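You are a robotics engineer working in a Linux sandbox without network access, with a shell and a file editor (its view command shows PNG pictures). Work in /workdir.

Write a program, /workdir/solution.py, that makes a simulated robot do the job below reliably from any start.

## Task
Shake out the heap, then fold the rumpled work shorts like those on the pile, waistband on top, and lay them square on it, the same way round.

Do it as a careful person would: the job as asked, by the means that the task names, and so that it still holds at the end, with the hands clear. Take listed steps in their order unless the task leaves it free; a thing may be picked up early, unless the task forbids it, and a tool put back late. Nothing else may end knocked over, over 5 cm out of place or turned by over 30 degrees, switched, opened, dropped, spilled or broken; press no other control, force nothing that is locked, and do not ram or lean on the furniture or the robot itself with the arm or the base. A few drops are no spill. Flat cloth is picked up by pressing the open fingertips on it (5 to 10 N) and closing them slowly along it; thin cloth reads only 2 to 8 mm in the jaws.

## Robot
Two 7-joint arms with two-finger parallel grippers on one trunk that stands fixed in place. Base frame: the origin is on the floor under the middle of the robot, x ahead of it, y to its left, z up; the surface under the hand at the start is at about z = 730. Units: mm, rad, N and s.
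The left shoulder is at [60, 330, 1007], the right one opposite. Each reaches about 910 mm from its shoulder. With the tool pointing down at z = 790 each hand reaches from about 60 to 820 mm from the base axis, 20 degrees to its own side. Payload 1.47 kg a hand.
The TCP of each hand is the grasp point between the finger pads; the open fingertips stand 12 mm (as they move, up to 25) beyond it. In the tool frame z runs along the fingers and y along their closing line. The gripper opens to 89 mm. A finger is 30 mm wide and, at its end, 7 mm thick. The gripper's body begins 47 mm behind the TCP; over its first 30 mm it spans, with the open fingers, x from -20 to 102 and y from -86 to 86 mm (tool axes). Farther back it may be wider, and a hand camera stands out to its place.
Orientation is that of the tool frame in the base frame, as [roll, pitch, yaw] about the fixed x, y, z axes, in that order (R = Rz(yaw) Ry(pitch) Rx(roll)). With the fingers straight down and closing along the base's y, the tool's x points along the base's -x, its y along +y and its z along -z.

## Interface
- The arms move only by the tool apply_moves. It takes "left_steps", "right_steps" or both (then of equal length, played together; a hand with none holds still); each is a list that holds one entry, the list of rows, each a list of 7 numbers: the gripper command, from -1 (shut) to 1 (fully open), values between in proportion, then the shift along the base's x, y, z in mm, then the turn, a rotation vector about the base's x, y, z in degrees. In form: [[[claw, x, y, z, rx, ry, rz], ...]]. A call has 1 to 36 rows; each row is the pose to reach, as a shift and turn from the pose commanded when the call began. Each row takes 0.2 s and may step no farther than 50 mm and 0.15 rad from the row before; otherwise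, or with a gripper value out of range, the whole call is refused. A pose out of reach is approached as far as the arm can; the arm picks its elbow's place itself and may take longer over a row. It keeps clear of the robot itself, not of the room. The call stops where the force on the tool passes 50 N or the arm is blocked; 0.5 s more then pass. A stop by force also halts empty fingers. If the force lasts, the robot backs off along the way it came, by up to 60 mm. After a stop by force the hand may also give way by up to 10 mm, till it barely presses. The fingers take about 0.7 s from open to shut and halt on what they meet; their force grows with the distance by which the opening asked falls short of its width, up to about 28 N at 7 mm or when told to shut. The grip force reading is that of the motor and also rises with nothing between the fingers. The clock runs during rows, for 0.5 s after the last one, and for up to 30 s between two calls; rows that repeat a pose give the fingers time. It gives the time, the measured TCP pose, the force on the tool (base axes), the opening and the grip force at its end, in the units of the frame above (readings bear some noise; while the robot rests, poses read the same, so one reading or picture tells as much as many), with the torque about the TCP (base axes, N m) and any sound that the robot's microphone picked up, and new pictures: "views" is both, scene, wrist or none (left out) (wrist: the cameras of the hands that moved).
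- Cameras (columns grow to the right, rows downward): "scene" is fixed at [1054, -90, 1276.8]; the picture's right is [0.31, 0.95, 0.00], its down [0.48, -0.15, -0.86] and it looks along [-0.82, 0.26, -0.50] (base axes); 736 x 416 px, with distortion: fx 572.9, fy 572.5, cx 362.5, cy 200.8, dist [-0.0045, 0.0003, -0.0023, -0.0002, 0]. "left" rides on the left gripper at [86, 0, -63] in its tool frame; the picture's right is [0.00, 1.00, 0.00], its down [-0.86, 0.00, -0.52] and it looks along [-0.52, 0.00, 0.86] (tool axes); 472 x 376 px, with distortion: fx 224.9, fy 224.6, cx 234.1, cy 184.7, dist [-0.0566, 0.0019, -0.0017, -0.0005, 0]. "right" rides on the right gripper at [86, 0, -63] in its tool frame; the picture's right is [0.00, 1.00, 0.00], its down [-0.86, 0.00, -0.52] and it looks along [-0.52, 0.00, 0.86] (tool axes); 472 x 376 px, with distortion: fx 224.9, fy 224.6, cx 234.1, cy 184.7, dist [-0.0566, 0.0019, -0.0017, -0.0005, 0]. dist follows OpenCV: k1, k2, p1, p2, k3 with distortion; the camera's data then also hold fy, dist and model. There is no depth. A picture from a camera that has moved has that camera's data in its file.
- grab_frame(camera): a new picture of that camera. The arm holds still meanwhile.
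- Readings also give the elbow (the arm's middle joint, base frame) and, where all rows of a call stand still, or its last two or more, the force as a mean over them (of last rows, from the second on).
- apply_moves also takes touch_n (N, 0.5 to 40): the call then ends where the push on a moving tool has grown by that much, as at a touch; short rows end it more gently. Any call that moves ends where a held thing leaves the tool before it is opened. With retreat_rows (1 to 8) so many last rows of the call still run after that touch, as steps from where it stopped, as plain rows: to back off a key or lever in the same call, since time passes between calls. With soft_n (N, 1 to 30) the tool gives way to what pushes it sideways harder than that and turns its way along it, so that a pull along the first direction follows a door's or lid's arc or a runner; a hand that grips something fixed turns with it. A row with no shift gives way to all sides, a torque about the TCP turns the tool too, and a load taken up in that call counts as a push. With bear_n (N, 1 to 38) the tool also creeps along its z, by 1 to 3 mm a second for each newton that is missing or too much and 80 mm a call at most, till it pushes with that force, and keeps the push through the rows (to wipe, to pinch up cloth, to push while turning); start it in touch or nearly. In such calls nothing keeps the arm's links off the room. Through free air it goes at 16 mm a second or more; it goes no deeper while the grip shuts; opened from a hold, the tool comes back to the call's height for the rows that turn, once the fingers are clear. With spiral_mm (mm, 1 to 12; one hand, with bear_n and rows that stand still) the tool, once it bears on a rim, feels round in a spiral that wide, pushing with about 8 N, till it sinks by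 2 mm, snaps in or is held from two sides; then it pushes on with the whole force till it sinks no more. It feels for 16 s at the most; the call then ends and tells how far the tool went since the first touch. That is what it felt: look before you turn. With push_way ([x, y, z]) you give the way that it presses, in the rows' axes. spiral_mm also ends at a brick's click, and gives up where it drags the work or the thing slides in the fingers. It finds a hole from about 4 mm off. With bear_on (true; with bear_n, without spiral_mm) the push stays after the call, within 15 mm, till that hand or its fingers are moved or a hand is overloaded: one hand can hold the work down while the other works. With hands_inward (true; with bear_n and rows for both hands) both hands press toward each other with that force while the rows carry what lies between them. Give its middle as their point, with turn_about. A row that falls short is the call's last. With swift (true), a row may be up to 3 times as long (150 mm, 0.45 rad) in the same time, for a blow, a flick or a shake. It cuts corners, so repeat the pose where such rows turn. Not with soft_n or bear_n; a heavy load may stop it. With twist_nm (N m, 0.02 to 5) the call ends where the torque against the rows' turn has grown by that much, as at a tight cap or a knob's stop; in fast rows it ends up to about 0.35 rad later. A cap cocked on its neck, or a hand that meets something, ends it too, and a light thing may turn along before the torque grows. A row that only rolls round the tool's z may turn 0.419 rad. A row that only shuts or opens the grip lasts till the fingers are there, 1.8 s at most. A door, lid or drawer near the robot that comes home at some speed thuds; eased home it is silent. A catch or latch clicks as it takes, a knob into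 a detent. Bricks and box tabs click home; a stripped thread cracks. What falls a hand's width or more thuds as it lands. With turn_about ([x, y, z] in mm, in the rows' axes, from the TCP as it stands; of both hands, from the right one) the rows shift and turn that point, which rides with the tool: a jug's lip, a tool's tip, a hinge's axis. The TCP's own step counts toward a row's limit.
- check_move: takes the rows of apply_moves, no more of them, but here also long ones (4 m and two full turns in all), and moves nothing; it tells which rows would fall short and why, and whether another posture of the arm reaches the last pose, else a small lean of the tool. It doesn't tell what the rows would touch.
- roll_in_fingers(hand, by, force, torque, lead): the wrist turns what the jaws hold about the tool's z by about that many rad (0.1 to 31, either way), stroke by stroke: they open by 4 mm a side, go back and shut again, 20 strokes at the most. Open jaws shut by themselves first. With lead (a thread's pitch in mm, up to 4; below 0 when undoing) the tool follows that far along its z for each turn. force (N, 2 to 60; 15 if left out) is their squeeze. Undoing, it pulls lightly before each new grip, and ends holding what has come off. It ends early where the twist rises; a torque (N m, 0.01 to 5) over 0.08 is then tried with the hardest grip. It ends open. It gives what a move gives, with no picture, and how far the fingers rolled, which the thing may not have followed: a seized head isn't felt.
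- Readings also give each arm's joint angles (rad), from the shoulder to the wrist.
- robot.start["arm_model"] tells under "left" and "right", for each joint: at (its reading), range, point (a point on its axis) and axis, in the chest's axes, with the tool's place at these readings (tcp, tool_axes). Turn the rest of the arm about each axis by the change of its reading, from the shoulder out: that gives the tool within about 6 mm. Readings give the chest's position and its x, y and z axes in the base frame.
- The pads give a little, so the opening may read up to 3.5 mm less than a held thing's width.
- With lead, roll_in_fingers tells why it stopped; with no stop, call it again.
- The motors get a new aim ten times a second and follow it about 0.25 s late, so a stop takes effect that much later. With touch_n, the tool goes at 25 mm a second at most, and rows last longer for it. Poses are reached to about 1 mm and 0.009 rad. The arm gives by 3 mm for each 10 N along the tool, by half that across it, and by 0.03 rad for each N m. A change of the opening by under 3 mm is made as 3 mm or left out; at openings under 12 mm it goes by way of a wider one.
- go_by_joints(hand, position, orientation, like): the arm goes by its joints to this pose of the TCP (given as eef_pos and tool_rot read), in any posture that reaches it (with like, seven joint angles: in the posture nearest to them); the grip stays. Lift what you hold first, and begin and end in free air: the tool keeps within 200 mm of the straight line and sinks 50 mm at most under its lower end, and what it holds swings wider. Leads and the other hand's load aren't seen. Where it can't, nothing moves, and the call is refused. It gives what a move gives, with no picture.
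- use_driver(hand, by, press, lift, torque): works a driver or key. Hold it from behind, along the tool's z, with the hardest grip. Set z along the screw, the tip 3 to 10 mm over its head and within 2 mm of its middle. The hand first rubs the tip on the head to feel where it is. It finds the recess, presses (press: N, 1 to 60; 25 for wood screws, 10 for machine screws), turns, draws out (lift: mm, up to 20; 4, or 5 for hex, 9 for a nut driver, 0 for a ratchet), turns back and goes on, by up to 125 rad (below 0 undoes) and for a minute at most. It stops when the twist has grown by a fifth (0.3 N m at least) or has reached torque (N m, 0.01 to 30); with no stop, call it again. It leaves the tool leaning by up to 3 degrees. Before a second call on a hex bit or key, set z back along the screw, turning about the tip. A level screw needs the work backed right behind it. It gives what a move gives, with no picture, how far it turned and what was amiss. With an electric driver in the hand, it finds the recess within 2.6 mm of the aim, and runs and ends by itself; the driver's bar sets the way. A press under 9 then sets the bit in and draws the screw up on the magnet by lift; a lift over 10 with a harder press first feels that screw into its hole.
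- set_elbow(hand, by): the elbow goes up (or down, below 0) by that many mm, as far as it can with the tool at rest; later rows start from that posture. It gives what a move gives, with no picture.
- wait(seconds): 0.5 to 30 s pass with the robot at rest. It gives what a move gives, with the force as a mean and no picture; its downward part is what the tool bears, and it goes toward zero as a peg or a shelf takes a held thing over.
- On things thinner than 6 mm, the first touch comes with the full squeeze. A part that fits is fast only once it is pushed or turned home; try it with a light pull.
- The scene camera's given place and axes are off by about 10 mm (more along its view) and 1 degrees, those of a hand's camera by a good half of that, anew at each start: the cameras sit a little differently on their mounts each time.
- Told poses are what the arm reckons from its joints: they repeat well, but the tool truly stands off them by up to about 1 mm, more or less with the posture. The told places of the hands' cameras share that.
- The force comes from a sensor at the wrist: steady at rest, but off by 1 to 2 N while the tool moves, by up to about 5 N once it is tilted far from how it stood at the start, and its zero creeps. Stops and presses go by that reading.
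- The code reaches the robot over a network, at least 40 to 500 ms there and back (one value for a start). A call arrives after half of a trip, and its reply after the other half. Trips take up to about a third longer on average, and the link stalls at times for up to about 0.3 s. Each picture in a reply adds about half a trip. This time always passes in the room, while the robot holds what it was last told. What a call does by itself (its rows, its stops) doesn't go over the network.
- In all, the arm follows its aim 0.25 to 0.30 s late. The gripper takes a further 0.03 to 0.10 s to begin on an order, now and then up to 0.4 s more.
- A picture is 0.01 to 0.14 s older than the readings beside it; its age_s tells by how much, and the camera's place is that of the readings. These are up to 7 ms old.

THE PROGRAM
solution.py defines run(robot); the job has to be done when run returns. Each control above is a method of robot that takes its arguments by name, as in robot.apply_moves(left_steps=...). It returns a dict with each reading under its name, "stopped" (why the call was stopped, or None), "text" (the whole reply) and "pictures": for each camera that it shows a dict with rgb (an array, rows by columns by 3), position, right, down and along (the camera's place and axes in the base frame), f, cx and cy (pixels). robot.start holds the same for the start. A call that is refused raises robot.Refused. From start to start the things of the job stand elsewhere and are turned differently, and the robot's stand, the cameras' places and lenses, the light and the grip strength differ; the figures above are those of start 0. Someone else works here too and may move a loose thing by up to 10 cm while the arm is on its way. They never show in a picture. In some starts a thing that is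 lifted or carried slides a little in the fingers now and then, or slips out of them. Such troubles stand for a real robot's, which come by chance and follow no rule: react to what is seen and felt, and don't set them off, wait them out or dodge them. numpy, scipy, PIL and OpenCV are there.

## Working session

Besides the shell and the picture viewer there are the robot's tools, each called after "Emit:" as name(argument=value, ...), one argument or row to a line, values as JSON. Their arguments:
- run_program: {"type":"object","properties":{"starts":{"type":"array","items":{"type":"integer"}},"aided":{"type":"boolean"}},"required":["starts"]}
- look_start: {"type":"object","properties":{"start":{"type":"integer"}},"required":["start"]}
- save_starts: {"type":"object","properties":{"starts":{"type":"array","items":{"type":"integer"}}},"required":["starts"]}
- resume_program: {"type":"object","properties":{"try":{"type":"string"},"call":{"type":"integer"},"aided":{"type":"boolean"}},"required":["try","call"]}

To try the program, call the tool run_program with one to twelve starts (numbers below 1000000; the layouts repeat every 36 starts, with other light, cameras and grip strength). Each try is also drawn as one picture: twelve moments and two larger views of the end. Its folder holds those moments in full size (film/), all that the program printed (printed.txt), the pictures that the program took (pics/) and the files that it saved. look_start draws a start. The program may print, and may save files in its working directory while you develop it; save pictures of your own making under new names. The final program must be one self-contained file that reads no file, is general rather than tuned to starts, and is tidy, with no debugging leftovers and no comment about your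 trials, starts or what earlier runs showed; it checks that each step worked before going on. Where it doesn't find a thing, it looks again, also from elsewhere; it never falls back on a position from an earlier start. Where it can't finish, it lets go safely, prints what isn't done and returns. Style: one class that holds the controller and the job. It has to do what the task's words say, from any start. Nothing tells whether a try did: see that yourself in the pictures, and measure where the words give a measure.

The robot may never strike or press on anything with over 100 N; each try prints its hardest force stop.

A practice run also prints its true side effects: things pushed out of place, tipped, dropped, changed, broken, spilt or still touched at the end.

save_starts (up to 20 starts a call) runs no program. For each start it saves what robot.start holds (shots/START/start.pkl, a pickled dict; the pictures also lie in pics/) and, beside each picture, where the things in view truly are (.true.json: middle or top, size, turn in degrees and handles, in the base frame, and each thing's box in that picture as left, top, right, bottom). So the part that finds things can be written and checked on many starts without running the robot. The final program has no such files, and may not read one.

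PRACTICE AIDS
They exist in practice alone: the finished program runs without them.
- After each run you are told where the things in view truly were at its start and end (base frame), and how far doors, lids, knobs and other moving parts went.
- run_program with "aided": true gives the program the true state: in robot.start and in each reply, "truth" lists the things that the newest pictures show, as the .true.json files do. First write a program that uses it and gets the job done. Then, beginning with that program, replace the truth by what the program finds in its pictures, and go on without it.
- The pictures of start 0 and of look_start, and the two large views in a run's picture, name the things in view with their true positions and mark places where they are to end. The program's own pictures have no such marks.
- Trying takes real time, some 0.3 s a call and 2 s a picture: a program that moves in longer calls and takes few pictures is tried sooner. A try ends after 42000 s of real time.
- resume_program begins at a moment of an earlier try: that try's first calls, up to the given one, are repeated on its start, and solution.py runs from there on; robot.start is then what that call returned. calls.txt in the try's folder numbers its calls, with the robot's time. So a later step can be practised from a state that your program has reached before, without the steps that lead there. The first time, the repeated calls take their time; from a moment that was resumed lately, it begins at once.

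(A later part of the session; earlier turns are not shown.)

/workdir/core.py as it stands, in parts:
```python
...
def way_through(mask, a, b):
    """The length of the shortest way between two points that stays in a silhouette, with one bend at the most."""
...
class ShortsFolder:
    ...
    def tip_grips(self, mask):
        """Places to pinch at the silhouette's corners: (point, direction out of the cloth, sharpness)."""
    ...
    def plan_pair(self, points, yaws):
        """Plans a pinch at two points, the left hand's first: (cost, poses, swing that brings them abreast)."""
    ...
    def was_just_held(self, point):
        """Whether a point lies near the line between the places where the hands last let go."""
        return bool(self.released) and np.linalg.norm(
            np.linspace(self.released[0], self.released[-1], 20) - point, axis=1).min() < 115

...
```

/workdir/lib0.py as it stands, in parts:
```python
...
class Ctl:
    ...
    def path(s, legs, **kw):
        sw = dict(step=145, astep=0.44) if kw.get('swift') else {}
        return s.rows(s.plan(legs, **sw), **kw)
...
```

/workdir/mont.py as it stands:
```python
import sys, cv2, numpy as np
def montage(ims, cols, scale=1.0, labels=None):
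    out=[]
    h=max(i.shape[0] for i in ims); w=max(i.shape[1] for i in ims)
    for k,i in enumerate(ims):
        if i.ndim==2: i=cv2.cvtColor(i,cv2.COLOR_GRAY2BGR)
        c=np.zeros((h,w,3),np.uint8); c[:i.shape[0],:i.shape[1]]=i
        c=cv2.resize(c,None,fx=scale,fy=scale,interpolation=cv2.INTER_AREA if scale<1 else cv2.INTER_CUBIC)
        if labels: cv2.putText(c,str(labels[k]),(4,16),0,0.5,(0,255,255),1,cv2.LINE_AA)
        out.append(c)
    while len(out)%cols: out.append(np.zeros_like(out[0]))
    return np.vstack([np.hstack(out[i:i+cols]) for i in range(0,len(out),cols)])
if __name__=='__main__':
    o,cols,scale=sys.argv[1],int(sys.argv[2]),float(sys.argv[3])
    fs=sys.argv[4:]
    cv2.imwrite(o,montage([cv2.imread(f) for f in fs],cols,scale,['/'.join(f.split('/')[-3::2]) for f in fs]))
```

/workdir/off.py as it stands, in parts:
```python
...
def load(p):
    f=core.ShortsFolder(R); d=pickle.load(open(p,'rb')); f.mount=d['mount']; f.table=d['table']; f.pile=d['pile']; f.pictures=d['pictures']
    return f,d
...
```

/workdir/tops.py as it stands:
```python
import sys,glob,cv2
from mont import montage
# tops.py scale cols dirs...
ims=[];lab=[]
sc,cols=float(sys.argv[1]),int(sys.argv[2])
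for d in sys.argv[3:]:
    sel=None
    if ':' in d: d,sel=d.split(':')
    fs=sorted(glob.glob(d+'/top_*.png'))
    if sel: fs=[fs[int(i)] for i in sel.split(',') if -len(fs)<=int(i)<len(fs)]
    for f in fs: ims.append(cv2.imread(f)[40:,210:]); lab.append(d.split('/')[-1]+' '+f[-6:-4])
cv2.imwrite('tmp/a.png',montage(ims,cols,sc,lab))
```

View /workdir/tmp/a.png

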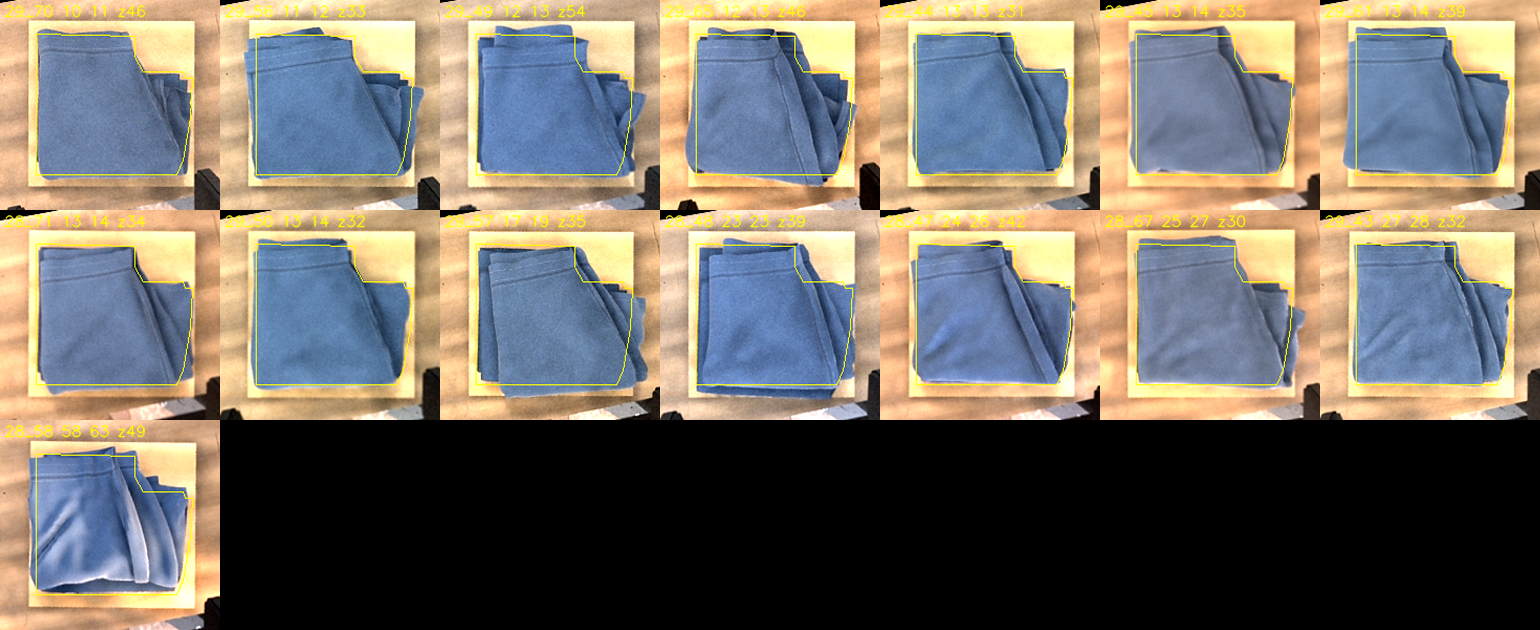

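```bash
cd /workdir; for s in 41 56 44 43; do echo "--- $s"; awk '/== fold \[/{f=1} f{print; n++} n>17{exit}' runs/029_start$s/log.txt | grep -v "^   true" | cut -c1-260 | sed 's/ e-\?[0-9]* q/ q/g; s/ r[0-9]* / /' | head -9; done; echo; for d in runs/029_start*; do grep -q "== took [0-9]" $d/log.txt && { echo "-- $d"; awk '/== took [0-9]/{f=1} f&&/^#/{n++; if(n>=5&&n<=7)print} n>7{exit}' $d/log.txt | sed 's/ e-\?[0-9]* q\[[^]]*\]//g; s/ r[0-9]* / /; s/apply//' | cut -c1-150; }; done
```

```text
--- 41
== fold [[653, 345, 755, -27, 0, 0, -1], [323, 450, 757, 60, 20, 35, -1]]
#120 apply  t330.6 l[662, 363, 856] F[0.5, 0.4, 0.1] w41.9/0 q[-0.3, 0.2, -0.6] r[306, 460, 858] F[-1.1, 1.4, -1.5] w41.6/0 q[0.1, -0.6, 0.7]
#121 apply  t332.7 l[663, 363, 768] F[0.3, 0.2, -0.2] w41.9/0 q[-0.3, 0.3, -0.7] r[305, 459, 769] F[-1.5, 1.2, -1.3] w41.6/0 q[0.1, -0.6, 0.7]
#122 apply {'bear_n': 7.0} t334.5 l[663, 364, 757] F[-0.1, 0.4, 2.8] w42.4/0 q[-0.3, 0.3, -0.7] r[309, 467, 760] F[-1.5, 0.5, 1.5] w41.6/0 q[0.1, -0.6, 0.7]
#123 apply {'bear_n': 7.0} t336.8 l[654, 347, 758] F[1.0, 1.8, 5.3] w2.9/13 q[-0.3, 0.3, -0.7] r[329, 462, 760] F[-3.0, 0.4, 6.0] w2.9/27 q[0.1, -0.6, 0.6]
#124 apply  t338.0 l[653, 345, 778] F[0.4, 0.4, 0.0] w2.9/13 q[-0.3, 0.2, -0.7] r[330, 461, 778] F[-1.1, 1.4, -1.2] w2.9/28 q[0.1, -0.6, 0.6]
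#125 apply  t344.1 l[610, 50, 879] F[-7.1, 0.2, 0.7] w2.9/13 q[0.4, -0.2, 0.6] r[283, 56, 926] F[7.6, 0.4, -1.0] w2.9/28 q[0.2, 0.0, 1.9]
#126 apply  t347.0 l[592, -53, 765] F[-14.6, -1.1, 7.8] w2.9/13 q[0.3, -0.3, 1.0] r[266, -61, 775] F[15.5, 2.4, 8.1] w2.9/28 q[0.2, -0.3, 2.6]
#127 apply  t353.0 l[593, -101, 821] F[0.2, 0.3, 0.1] w39.7/0 q[0.3, -0.3, 1.0] r[228, -90, 828] F[0.6, -0.4, 1.1] w39.7/0 q[0.2, -0.2, 2.6]
--- 56
== fold [[650, 345, 754, -27, 0, 0, -1], [316, 455, 756, 60, 20, 35, -1]]
#79 apply  t221.4 l[659, 364, 855] F[0.5, 0.2, 0.1] w42.1/0 q[-0.3, 0.2, -0.6] r[299, 465, 855] F[-0.5, -0.3, 0.2] w41.8/0 q[0.1, -0.5, 0.6]
#80 apply  t223.6 l[659, 364, 767] F[0.1, -0.1, 0.0] w42.1/0 q[-0.3, 0.3, -0.7] r[299, 466, 768] F[-0.6, -0.1, 0.2] w41.8/0 q[0.0, -0.6, 0.7]
#81 apply {'bear_n': np.float64(7.290693933927814)} t225.4 l[660, 364, 756] F[-0.7, 0.0, 3.2] w42.5/0 q[-0.3, 0.3, -0.7] r[301, 472, 760] F[-0.3, -0.7, 2.3] w41.8/0 q[0.0, -0.5, 0.7]
#82 apply {'bear_n': np.float64(7.290693933927814)} t227.0 l[660, 365, 756] F[-2.0, 0.1, 7.1] w42.8/2 q[-0.3, 0.3, -0.7] r[303, 475, 760] F[-0.9, -1.5, 5.1] w42.1/1 q[0.0, -0.5, 0.7]
#83 apply {'bear_n': np.float64(7.290693933927814)} t229.2 l[652, 347, 757] F[-0.3, 1.8, 7.6] w3.2/28 q[-0.3, 0.2, -0.7] r[321, 468, 760] F[-2.1, -0.1, 6.8] w2.9/28 q[0.1, -0.5, 0.6]
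#84 apply  t230.4 l[650, 345, 777] F[0.8, -0.1, 0.2] w3.2/28 q[-0.3, 0.2, -0.6] r[322, 465, 778] F[-0.6, -0.8, 0.4] w2.9/28 q[0.1, -0.5, 0.6]
#85 apply  t236.6 l[607, 48, 879] F[-6.6, 0.2, 0.6] w3.2/28 q[0.4, -0.2, 0.7] r[274, 52, 939] F[7.4, 0.3, -1.5] w2.9/28 q[0.2, 0.0, 1.9]
#86 apply  t239.6 l[594, -52, 767] F[-13.4, -2.4, 3.8] w3.2/28 q[0.3, -0.3, 1.0] r[262, -71, 774] F[15.7, 2.4, 4.0] w2.9/28 q[0.2, -0.3, 2.7]
--- 44
== fold [[647, 339, 754, -26, 0, 0, -1], [312, 439, 757, 61, 17, 30, -1]]
#68 apply  t181.8 l[656, 358, 855] F[-0.3, -0.3, -0.1] w42.0/0 q[-0.3, 0.2, -0.6] r[294, 450, 860] F[0.3, 0.0, 0.4] w41.2/0 q[0.3, -0.7, 0.6]
#69 apply  t183.8 l[656, 357, 768] F[0.1, -0.4, 0.2] w42.0/0 q[-0.3, 0.2, -0.7] r[293, 449, 768] F[0.2, 0.0, -0.5] w41.2/0 q[0.2, -0.7, 0.7]
#70 apply {'bear_n': np.float64(7.071593782285226)} t185.5 l[656, 357, 756] F[-0.2, 0.0, 2.3] w42.0/0 q[-0.3, 0.2, -0.7] r[297, 456, 761] F[0.1, -0.7, 3.0] w41.6/1 q[0.3, -0.7, 0.7]
#71 apply {'bear_n': np.float64(7.071593782285226)} t187.1 l[657, 357, 756] F[-1.9, -0.1, 7.0] w42.4/1 q[-0.2, 0.2, -0.7] r[298, 459, 760] F[0.1, -1.9, 6.0] w41.6/1 q[0.3, -0.7, 0.7]
#72 apply {'bear_n': np.float64(7.071593782285226)} t189.3 l[649, 340, 757] F[0.5, 1.5, 6.4] w3.6/10 q[-0.3, 0.2, -0.6] r[316, 451, 761] F[-1.6, 0.6, 6.8] w3.2/8 q[0.3, -0.7, 0.6]
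#73 apply  t190.3 l[647, 339, 776] F[0.0, 0.1, -0.2] w3.6/10 q[-0.3, 0.2, -0.6] r[317, 448, 775] F[0.1, 0.0, -1.4] w2.9/7 q[0.3, -0.7, 0.6]
#74 apply  t196.5 l[612, 47, 879] F[-0.5, -0.4, -0.4] w3.6/10 q[0.4, -0.3, 0.7] r[274, 47, 935] F[0.2, 0.0, -0.4] w2.9/7 q[0.3, 0.0, 1.8]
#75 apply  t199.2 l[601, -51, 762] F[-0.3, -0.3, 1.7] w4.0/11 q[0.3, -0.3, 1.0] r[260, -76, 771] F[-0.2, 0.2, 0.6] w2.9/6 q[0.3, -0.3, 2.7]
--- 43
== fold [[657, 345, 754, -27, 0, 0, -1], [326, 446, 757, 60, 17, 30, -1]]
#146 apply  t390.2 l[667, 364, 853] F[0.1, 0.1, 0.0] w42.5/0 q[-0.7, 0.5, -0.8] r[308, 455, 854] F[0.1, -0.5, -0.3] w42.5/0 q[0.2, -0.5, 0.5]
#147 apply  t391.4 l[667, 365, 764] F[0.3, 0.1, 0.4] w42.5/0 q[-0.6, 0.6, -0.9] r[308, 455, 767] F[0.4, -0.5, -1.1] w42.5/0 q[0.1, -0.5, 0.6]
#148 apply {'bear_n': 7.0} t392.9 l[667, 365, 756] F[-1.2, 0.2, 6.5] w42.8/2 q[-0.6, 0.6, -0.9] r[312, 462, 759] F[0.2, -1.4, 2.6] w42.8/1 q[0.1, -0.5, 0.5]
#149 apply {'bear_n': 7.0} t394.9 l[659, 347, 757] F[1.0, 1.6, 6.6] w2.7/10 q[-0.6, 0.6, -0.8] r[330, 455, 760] F[-1.4, 0.2, 5.4] w8.2/19 q[0.1, -0.5, 0.5]
#150 apply  t396.5 l[657, 346, 777] F[0.0, -0.1, 0.2] w2.7/9 q[-0.6, 0.6, -0.8] r[331, 453, 778] F[0.2, -0.8, -0.6] w8.2/18 q[0.1, -0.5, 0.5]
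#151 apply  t402.4 l[620, 52, 878] F[-0.8, 0.4, 0.0] w2.7/9 q[0.4, -0.2, 0.6] r[287, 54, 925] F[1.2, 0.1, -0.6] w3.7/6 q[0.2, 0.0, 1.8]
#152 apply  t404.9 l[610, -46, 761] F[-0.1, 0.4, 0.6] w2.7/9 q[0.3, -0.3, 1.0] r[273, -68, 762] F[-0.3, 0.7, 5.2] w3.7/6 q[0.1, -0.3, 2.6]
#153 apply  t409.2 l[602, -103, 821] F[0.1, 0.1, 0.3] w39.4/0 q[0.3, -0.3, 1.0] r[242, -95, 821] F[0.5, -0.2, 0.7] w40.5/0 q[0.2, -0.2, 2.6]

-- runs/029_start43
#198   t517.5 l[377, 581, 812] F[0.1, 0.0, 2.0] w2.4/28 r[332, 359, 804] F[0.5, -1.3, 0.8] w3.7/28
#199   t519.2 l[378, 581, 814] F[0.0, 0.2, 0.7] w17.7/0 r[332, 359, 807] F[0.5, -0.4, -0.4] w17.3/0
#200   t521.6 l[388, 629, 814] F[0.2, -0.1, 0.4] w17.7/0 r[322, 310, 806] F[0.3, -0.3, 0.2] w17.3/0
-- runs/029_start44
#110   t296.5 l[386, 577, 812] F[0.9, -0.7, 4.8] w5.2/28 r[338, 346, 806] F[0.7, -0.3, -0.2] w3.2/28
#111   t298.6 l[386, 576, 814] F[-0.1, 0.5, 1.2] w17.9/0 r[338, 346, 809] F[0.2, 0.3, -1.0] w17.9/0
#112   t300.5 l[396, 625, 814] F[0.3, -0.4, 0.2] w17.9/0 r[327, 297, 809] F[0.4, 0.2, -0.9] w17.9/0
-- runs/029_start45
#124   t317.2 l[375, 580, 811] F[0.9, 0.4, 1.7] w3.2/8 r[329, 350, 803] F[-0.1, -0.1, 0.4] w3.6/27
#125   t319.0 l[375, 580, 814] F[0.1, 1.0, -1.3] w17.6/0 r[329, 350, 807] F[-0.2, 0.5, 0.4] w17.6/0
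#126   t320.5 l[385, 628, 813] F[0.8, 0.5, -1.3] w17.6/0 r[319, 300, 806] F[-0.5, 0.4, -0.1] w17.9/0
-- runs/029_start49
#145   t392.7 l[380, 585, 812] F[1.6, -1.5, 2.6] w2.4/28 r[333, 353, 802] F[0.5, 1.9, 1.3] w4.8/28
#146   t394.9 l[380, 585, 815] F[0.0, 0.5, 0.1] w18.0/0 r[333, 353, 806] F[-0.4, 2.4, 2.3] w17.6/0
#147   t397.6 l[390, 634, 815] F[0.2, 0.1, -0.5] w18.0/0 r[322, 305, 805] F[-0.1, 1.1, 0.9] w18.0/0
-- runs/029_start50
#157   t433.1 l[380, 590, 812] F[1.0, -0.3, 1.7] w3.6/28 r[334, 361, 803] F[1.2, -0.6, 0.3] w3.9/28
#158   t435.3 l[380, 590, 815] F[0.4, 0.8, -0.2] w17.9/0 r[334, 361, 806] F[0.7, -0.1, 0.4] w17.7/0
#159   t438.1 l[390, 638, 815] F[0.1, 0.4, -0.3] w17.9/0 r[324, 313, 806] F[0.8, -0.4, -0.1] w17.7/0
-- runs/029_start56
#128   t360.9 l[382, 589, 812] F[0.6, -1.6, 3.8] w4.0/28 r[334, 353, 802] F[-1.4, 0.1, 0.6] w3.6/28
#129   t364.0 l[382, 589, 814] F[0.3, -0.1, 0.6] w17.6/0 r[334, 353, 805] F[-1.4, -0.1, 1.7] w17.6/0
#130   t366.2 l[391, 638, 814] F[-0.2, 0.5, 0.4] w17.6/0 r[324, 304, 806] F[-1.4, -0.5, 0.0] w18.0/0
-- runs/029_start57
#127   t330.6 l[377, 582, 813] F[0.2, 0.2, 5.7] w2.7/27 r[333, 347, 802] F[1.6, 1.4, 6.3] w8.1/14
#128   t332.4 l[376, 582, 814] F[0.2, 0.5, -0.2] w17.7/0 r[332, 347, 804] F[1.2, 1.8, 5.6] w17.1/0
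#129   t334.1 l[386, 631, 813] F[0.1, 0.3, -0.5] w17.7/0 r[321, 299, 802] F[0.7, 3.4, 3.4] w17.7/0
-- runs/029_start61
#131   t344.1 l[378, 584, 812] F[0.3, -0.2, 4.1] w8.3/25 r[334, 354, 808] F[2.8, 0.8, 4.5] w3.6/28
#132   t346.0 l[378, 583, 815] F[0.5, 0.9, 0.7] w16.6/0 r[332, 353, 807] F[2.1, 1.9, 1.2] w17.6/0
#133   t347.7 l[388, 633, 814] F[0.4, 0.6, 0.7] w16.6/0 r[322, 304, 807] F[1.3, 0.8, -0.2] w17.6/0
-- runs/029_start65
#113   t316.7 l[384, 583, 811] F[0.5, -1.1, 2.3] w3.2/22 r[340, 351, 805] F[1.1, 1.0, 4.2] w7.1/22
#114   t319.0 l[384, 584, 814] F[-0.1, -0.1, 0.0] w18.0/0 r[339, 350, 807] F[0.9, 1.3, 2.2] w18.0/0
#115   t321.2 l[393, 633, 814] F[-0.2, -1.2, 0.2] w18.4/1 r[330, 300, 806] F[-0.6, 0.7, 0.0] w18.0/0
-- runs/029_start70
#188   t489.5 l[382, 583, 812] F[2.2, -1.7, 2.7] w4.1/28 r[337, 353, 804] F[-1.3, 0.3, 2.5] w4.9/28
#189   t491.2 l[382, 583, 814] F[-0.2, 0.0, 0.0] w18.0/0 r[337, 352, 806] F[-1.2, 0.5, 1.5] w17.1/0
#190   t492.8 l[390, 632, 814] F[0.1, -0.3, 0.0] w18.0/0 r[328, 303, 806] F[-1.4, 0.5, 0.4] w17.7/0
```

```bash
cd /workdir; python3 tmp/steps.py 029 2>/dev/null | cut -c1-260; python3 tops.py 0.6 5 runs/029_start58
```

```text
029_start41 one(- 10.4 o0.18) one(hW 4.0 o0.22) tips(-,h 7.2/6.7 o0.38) tips(H,h 2.4/4.0 o0.61) waist(w,W 3.5/3.5 o0.72) FOLD one(- 8.3 o0.43)
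029_start43 one(- 8.2 o0.18) one(hW 7.1 o0.18) tips(-,h 8.2/4.4 o0.32) tips(H,h 9.5/4.1 o0.66) waist(w,W 4.4/2.7 o0.68) tips(H,h 4.4/6.5 o0.83) waist(w,W 3.7/3.7 o0.73) FOLD
029_start44 one(- 7.5 o0.18) tips(h,- 2.9/4.0 o0.39) waist(W,w 4.0/3.6 o0.60) FOLD
029_start45 one(- 6.8 o0.20) tips(h,- 4.4/6.4 o0.40) waist(W,wH 3.6/4.0 o0.63) FOLD
029_start49 one(- 7.6 o0.18) tips(h,- 5.2/4.8 o0.40) waist(W,w 3.6/3.1 o0.63) FOLD
029_start50 one(- 9.6 o0.18) one(Ww 6.0 o0.21) tips(h,w 6.8/8.8 o0.40) tips(h,H 3.9/3.1 o0.54) waist(W,w 3.9/3.9 o0.71) FOLD
029_start56 one(- 11.5 o0.20) tips(h,- 4.3/5.8 o0.42) waist(W,wH 3.2/4.0 o0.57) FOLD
029_start57 one(- 6.9 o0.18) tips(h,- 4.5/8.4 o0.42) waist(W,w 2.7/4.8 o0.61) FOLD
029_start58 one(- 9.2 o0.18) one(- 8.1 o0.24) tips(H,- 5.2/9.2 o0.33) tips(-,w 3.7/7.0 o0.37) tips(-,- 4.1/7.8 o0.55) tips(H,- 4.4/8.1 o0.54) one(H 3.7 o0.58) tips(-,H 3.0/4.8 o0.43)
029_start61 one(- 6.8 o0.20) tips(h,- 4.7/2.9 o0.40) waist(W,wH 4.0/3.6 o0.55) FOLD
029_start65 one(- 6.8 o0.18) tips(h,- 4.4/4.8 o0.42) waist(W,w 3.2/4.4 o0.57) FOLD
029_start70 one(- 6.4 o0.20) tips(h,- 4.1/4.9 o0.39) band(W,wH 3.5/6.4 o0.56) one(h 4.1 o0.68) tips(-,h 11.3/3.5 o0.32) tips(H,h 8.7/4.3 o0.70) waist(w,W 4.1/4.1 o0.71) FOLD
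```

View /workdir/tmp/a.png

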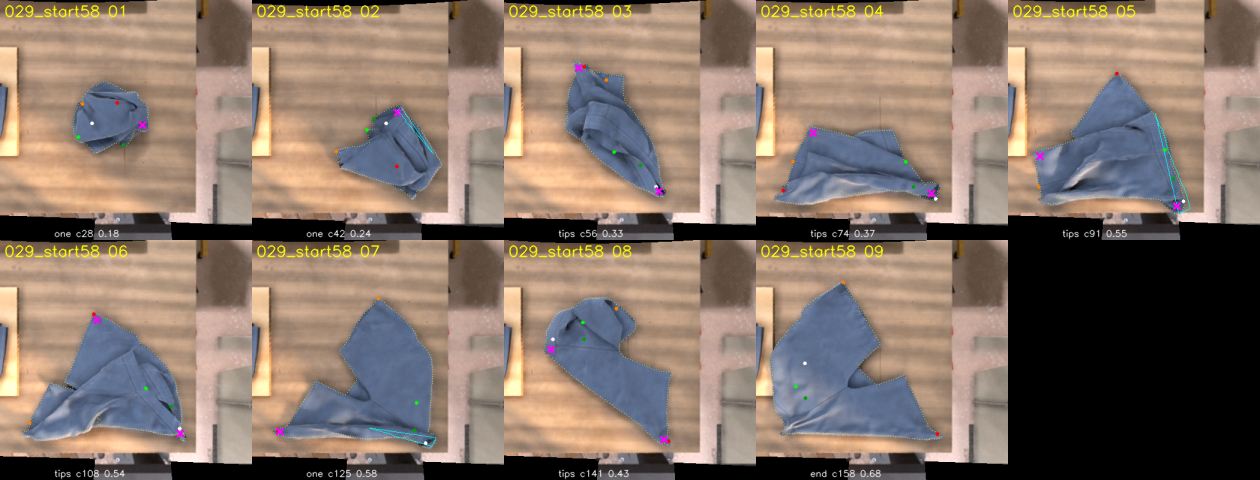

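```bash
cd /workdir; cat off.py; cat > tmp/cand.py <<'EOF'
import sys; sys.path.insert(0,'/workdir')
from off import *
for name in sys.argv[1:]:
    r,s,k=name.split('_'); p='runs/%s_start%s/top_%s.pkl'%(r,s,k)
    f,d=load(p); mask=d['mask']; f.edge=-81; f.released=d['held']
    t=d['truth']; C=np.array(t['own_corners']+[t['neck']])[:,:2]
    g=f.tip_grips(mask); nm=lambda q:'HhWwN'[np.argmin(np.linalg.norm(C-q,axis=1))] if np.linalg.norm(C-q,axis=1).min()<60 else '-'
    print(name,d['history'],[(nm(a[0]),a[0].round().tolist(),round(a[2]),f.was_just_held(a[0])) for a in g])
    for i,a in enumerate(g):
        for b in g[:i]:
            L=way_through(mask,a[0],b[0]); D=np.linalg.norm(a[0]-b[0])
            if L>400 and D>200:
                c=min(f.plan_pair([l[0],r[0]],[l[1],r[1]])[0] for l,r in((a,b),(b,a)))
                print('   ',nm(a[0]),nm(b[0]),round(L),round(D),round(L+2*(min(a[2],70)+min(b[2],70))),round(c) if c<1e5 else c)
EOF
python3 tmp/cand.py 029_58_05 029_58_06 029_58_07 029_58_09
```

```text
import sys,pickle,numpy as np,cv2,glob
sys.path.insert(0,'/workdir')
import core
from core import *
from mont import montage
st=pickle.load(open('/workdir/shots/0/start.pkl','rb'))
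class R: start=st
def load(p):
    f=core.ShortsFolder(R); d=pickle.load(open(p,'rb')); f.mount=d['mount']; f.table=d['table']; f.pile=d['pile']; f.pictures=d['pictures']
    return f,d
def px(p): return tuple(int(round(v)) for v in (np.array(GRID.shape[:2])-1-cells(p))[::-1])
def lab(p): return p.split('/')[-2][:3]+'_'+p.split('/')[-2][9:]+' '+p[-6:-4]
029_58_05 ['begun', 'one', 'one', 'tips', 'tips', 'tips'] [('N', [250.0, 16.0], 74, np.True_), ('H', [670.0, 216.0], 77, np.False_), ('-', [497.0, 346.0], 65, np.False_), ('-', [418.0, 471.0], 73, np.False_), ('h', [279.0, 447.0], 73, np.True_), ('-', [270.0, 416.0], 136, np.True_)]
    H N 466 466 746 41
    - N 412 412 683 30
    - N 485 485 765 20
    h N 435 432 715 33
    h H 455 455 735 81
    - N 403 401 683 33
    - H 447 447 727 72
029_58_06 ['begun', 'one', 'one', 'tips', 'tips', 'tips', 'tips'] [('N', [291.0, -24.0], 138, np.True_), ('-', [605.0, 142.0], 30, np.False_), ('H', [672.0, 256.0], 79, np.False_), ('-', [472.0, 340.0], 76, np.False_), ('-', [439.0, 399.0], 68, np.False_), ('h', [296.0, 479.0], 117, np.True_), ('-', [327.0, 301.0], 36, np.True_), ('-', [339.0, 230.0], 77, np.True_)]
    H N 472 472 752 36
    - N 406 406 686 24
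    - N 448 448 724 17
    h N 506 503 786 23
    h - 457 457 657 59
    h H 437 437 717 76
029_58_07 ['begun', 'one', 'one', 'tips', 'tips', 'tips', 'tips', 'one'] [('N', [268.0, -7.0], 62, np.True_), ('N', [275.0, -13.0], 74, np.True_), ('h', [722.0, 154.0], 88, np.False_), ('-', [568.0, 263.0], 63, np.False_), ('-', [446.0, 360.0], 83, np.False_), ('H', [299.0, 482.0], 120, np.True_)]
    h N 482 482 747 44
    h N 478 478 758 44
    - N 404 404 654 36
    - N 402 402 668 36
    - N 407 407 672 22
    - N 410 410 690 22
    - h 411 344 691 54
    H N 490 490 754 19
    H N 495 495 775 19
    H h 569 535 849 62
    H - 403 347 670 52
029_58_09 ['begun', 'one', 'one', 'tips', 'tips', 'tips', 'tips', 'one', 'tips'] [('H', [288.0, -16.0], 123, np.True_), ('-', [464.0, 95.0], 72, np.False_), ('-', [593.0, 188.0], 71, np.False_), ('h', [775.0, 297.0], 82, np.False_), ('-', [308.0, 471.0], 103, np.True_)]
    - H 431 368 711 40
    h H 604 579 884 39
    h - 420 371 700 35
    - H 487 487 767 25
    - - 407 407 687 31
    - - 401 401 681 50
    - h 498 498 778 102
```

```bash
cd /workdir; python3 - <<'EOF'
import pickle,json,glob
d=pickle.load(open('runs/029_start44/top_04.pkl','rb')); print(d['tag']); print(d['truth']); print(d['true_pile'])
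d=pickle.load(open(sorted(glob.glob('runs/029_start44/top_*.pkl'))[-1],'rb')); print(d['tag']); print(d['truth']); print(d['true_pile'])
print(open(glob.glob('shots/0/**/*left.true.json',recursive=True)[0]).read()[:2500])
EOF
ls runs/029_start44 | head -40
```

```text
fold
{'name': 'blue work shorts', 'centre': [495.0, 160.0, 733.0], 'corners': [[234.0, -103.0, 725.0], [706.0, -44.0, 751.0], [746.0, 309.0, 745.0], [292.0, 477.0, 733.0]], 'top_z': 757.0, 'own_corners': [[232.0, -95.0, 713.0], [289.0, 474.0, 745.0], [743.0, 312.0, 738.0], [704.0, -42.0, 742.0]], 'lies_open': 0.94, 'neck': [734.0, 134.0, 732.0]}
{'name': 'folded blue work shorts', 'centre': [508.0, 689.0, 766.0], 'size': [317.0, 278.0, 16.0], 'yaw': -97.0, 'tilt': 0, 'foot_top_z': [758.0, 774.0]}
final
{'name': 'blue work shorts', 'centre': [457.0, 452.0, 784.0], 'corners': [[313.0, 323.0, 783.0], [500.0, 278.0, 778.0], [627.0, 550.0, 779.0], [359.0, 598.0, 776.0]], 'top_z': 805.0, 'own_corners': [[501.0, 281.0, 792.0], [483.0, 305.0, 782.0], [595.0, 399.0, 796.0], [589.0, 368.0, 788.0]], 'lies_open': 0.31, 'neck': [624.0, 542.0, 773.0]}
{'name': 'folded blue work shorts', 'centre': [461.0, 424.0, 766.0], 'size': [317.0, 278.0, 16.0], 'yaw': -101.0, 'tilt': 0, 'foot_top_z': [758.0, 774.0]}
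{"time_s": 0.0, "things": [{"name": "blue work shorts", "centre": [545.0, 196.0, 763.0], "corners": [[426.0, 256.0, 740.0], [507.0, 82.0, 731.0], [666.0, 232.0, 741.0], [558.0, 330.0, 736.0]], "top_z": 852.0, "own_corners": [[596.0, 187.0, 731.0], [591.0, 305.0, 731.0], [482.0, 318.0, 733.0], [456.0, 169.0, 733.0]], "lies_open": 0.18, "neck": [528.0, 273.0, 731.0], "box": [141, 137, 271, 246]}]}
calls.txt
film
film.png
log.txt
pics
printed.txt
side_1.png
solution.py
state_11.pkl
state_119.pkl
state_29.pkl
state_45.pkl
state_63.pkl
state_76.pkl
state_88.pkl
top_01.pkl
top_01.png
top_02.pkl
top_02.png
top_03.pkl
top_03.png
top_04.pkl
top_04.png
top_05.pkl
top_05.png
top_06.pkl
top_06.png
top_07.pkl
top_07.png
```

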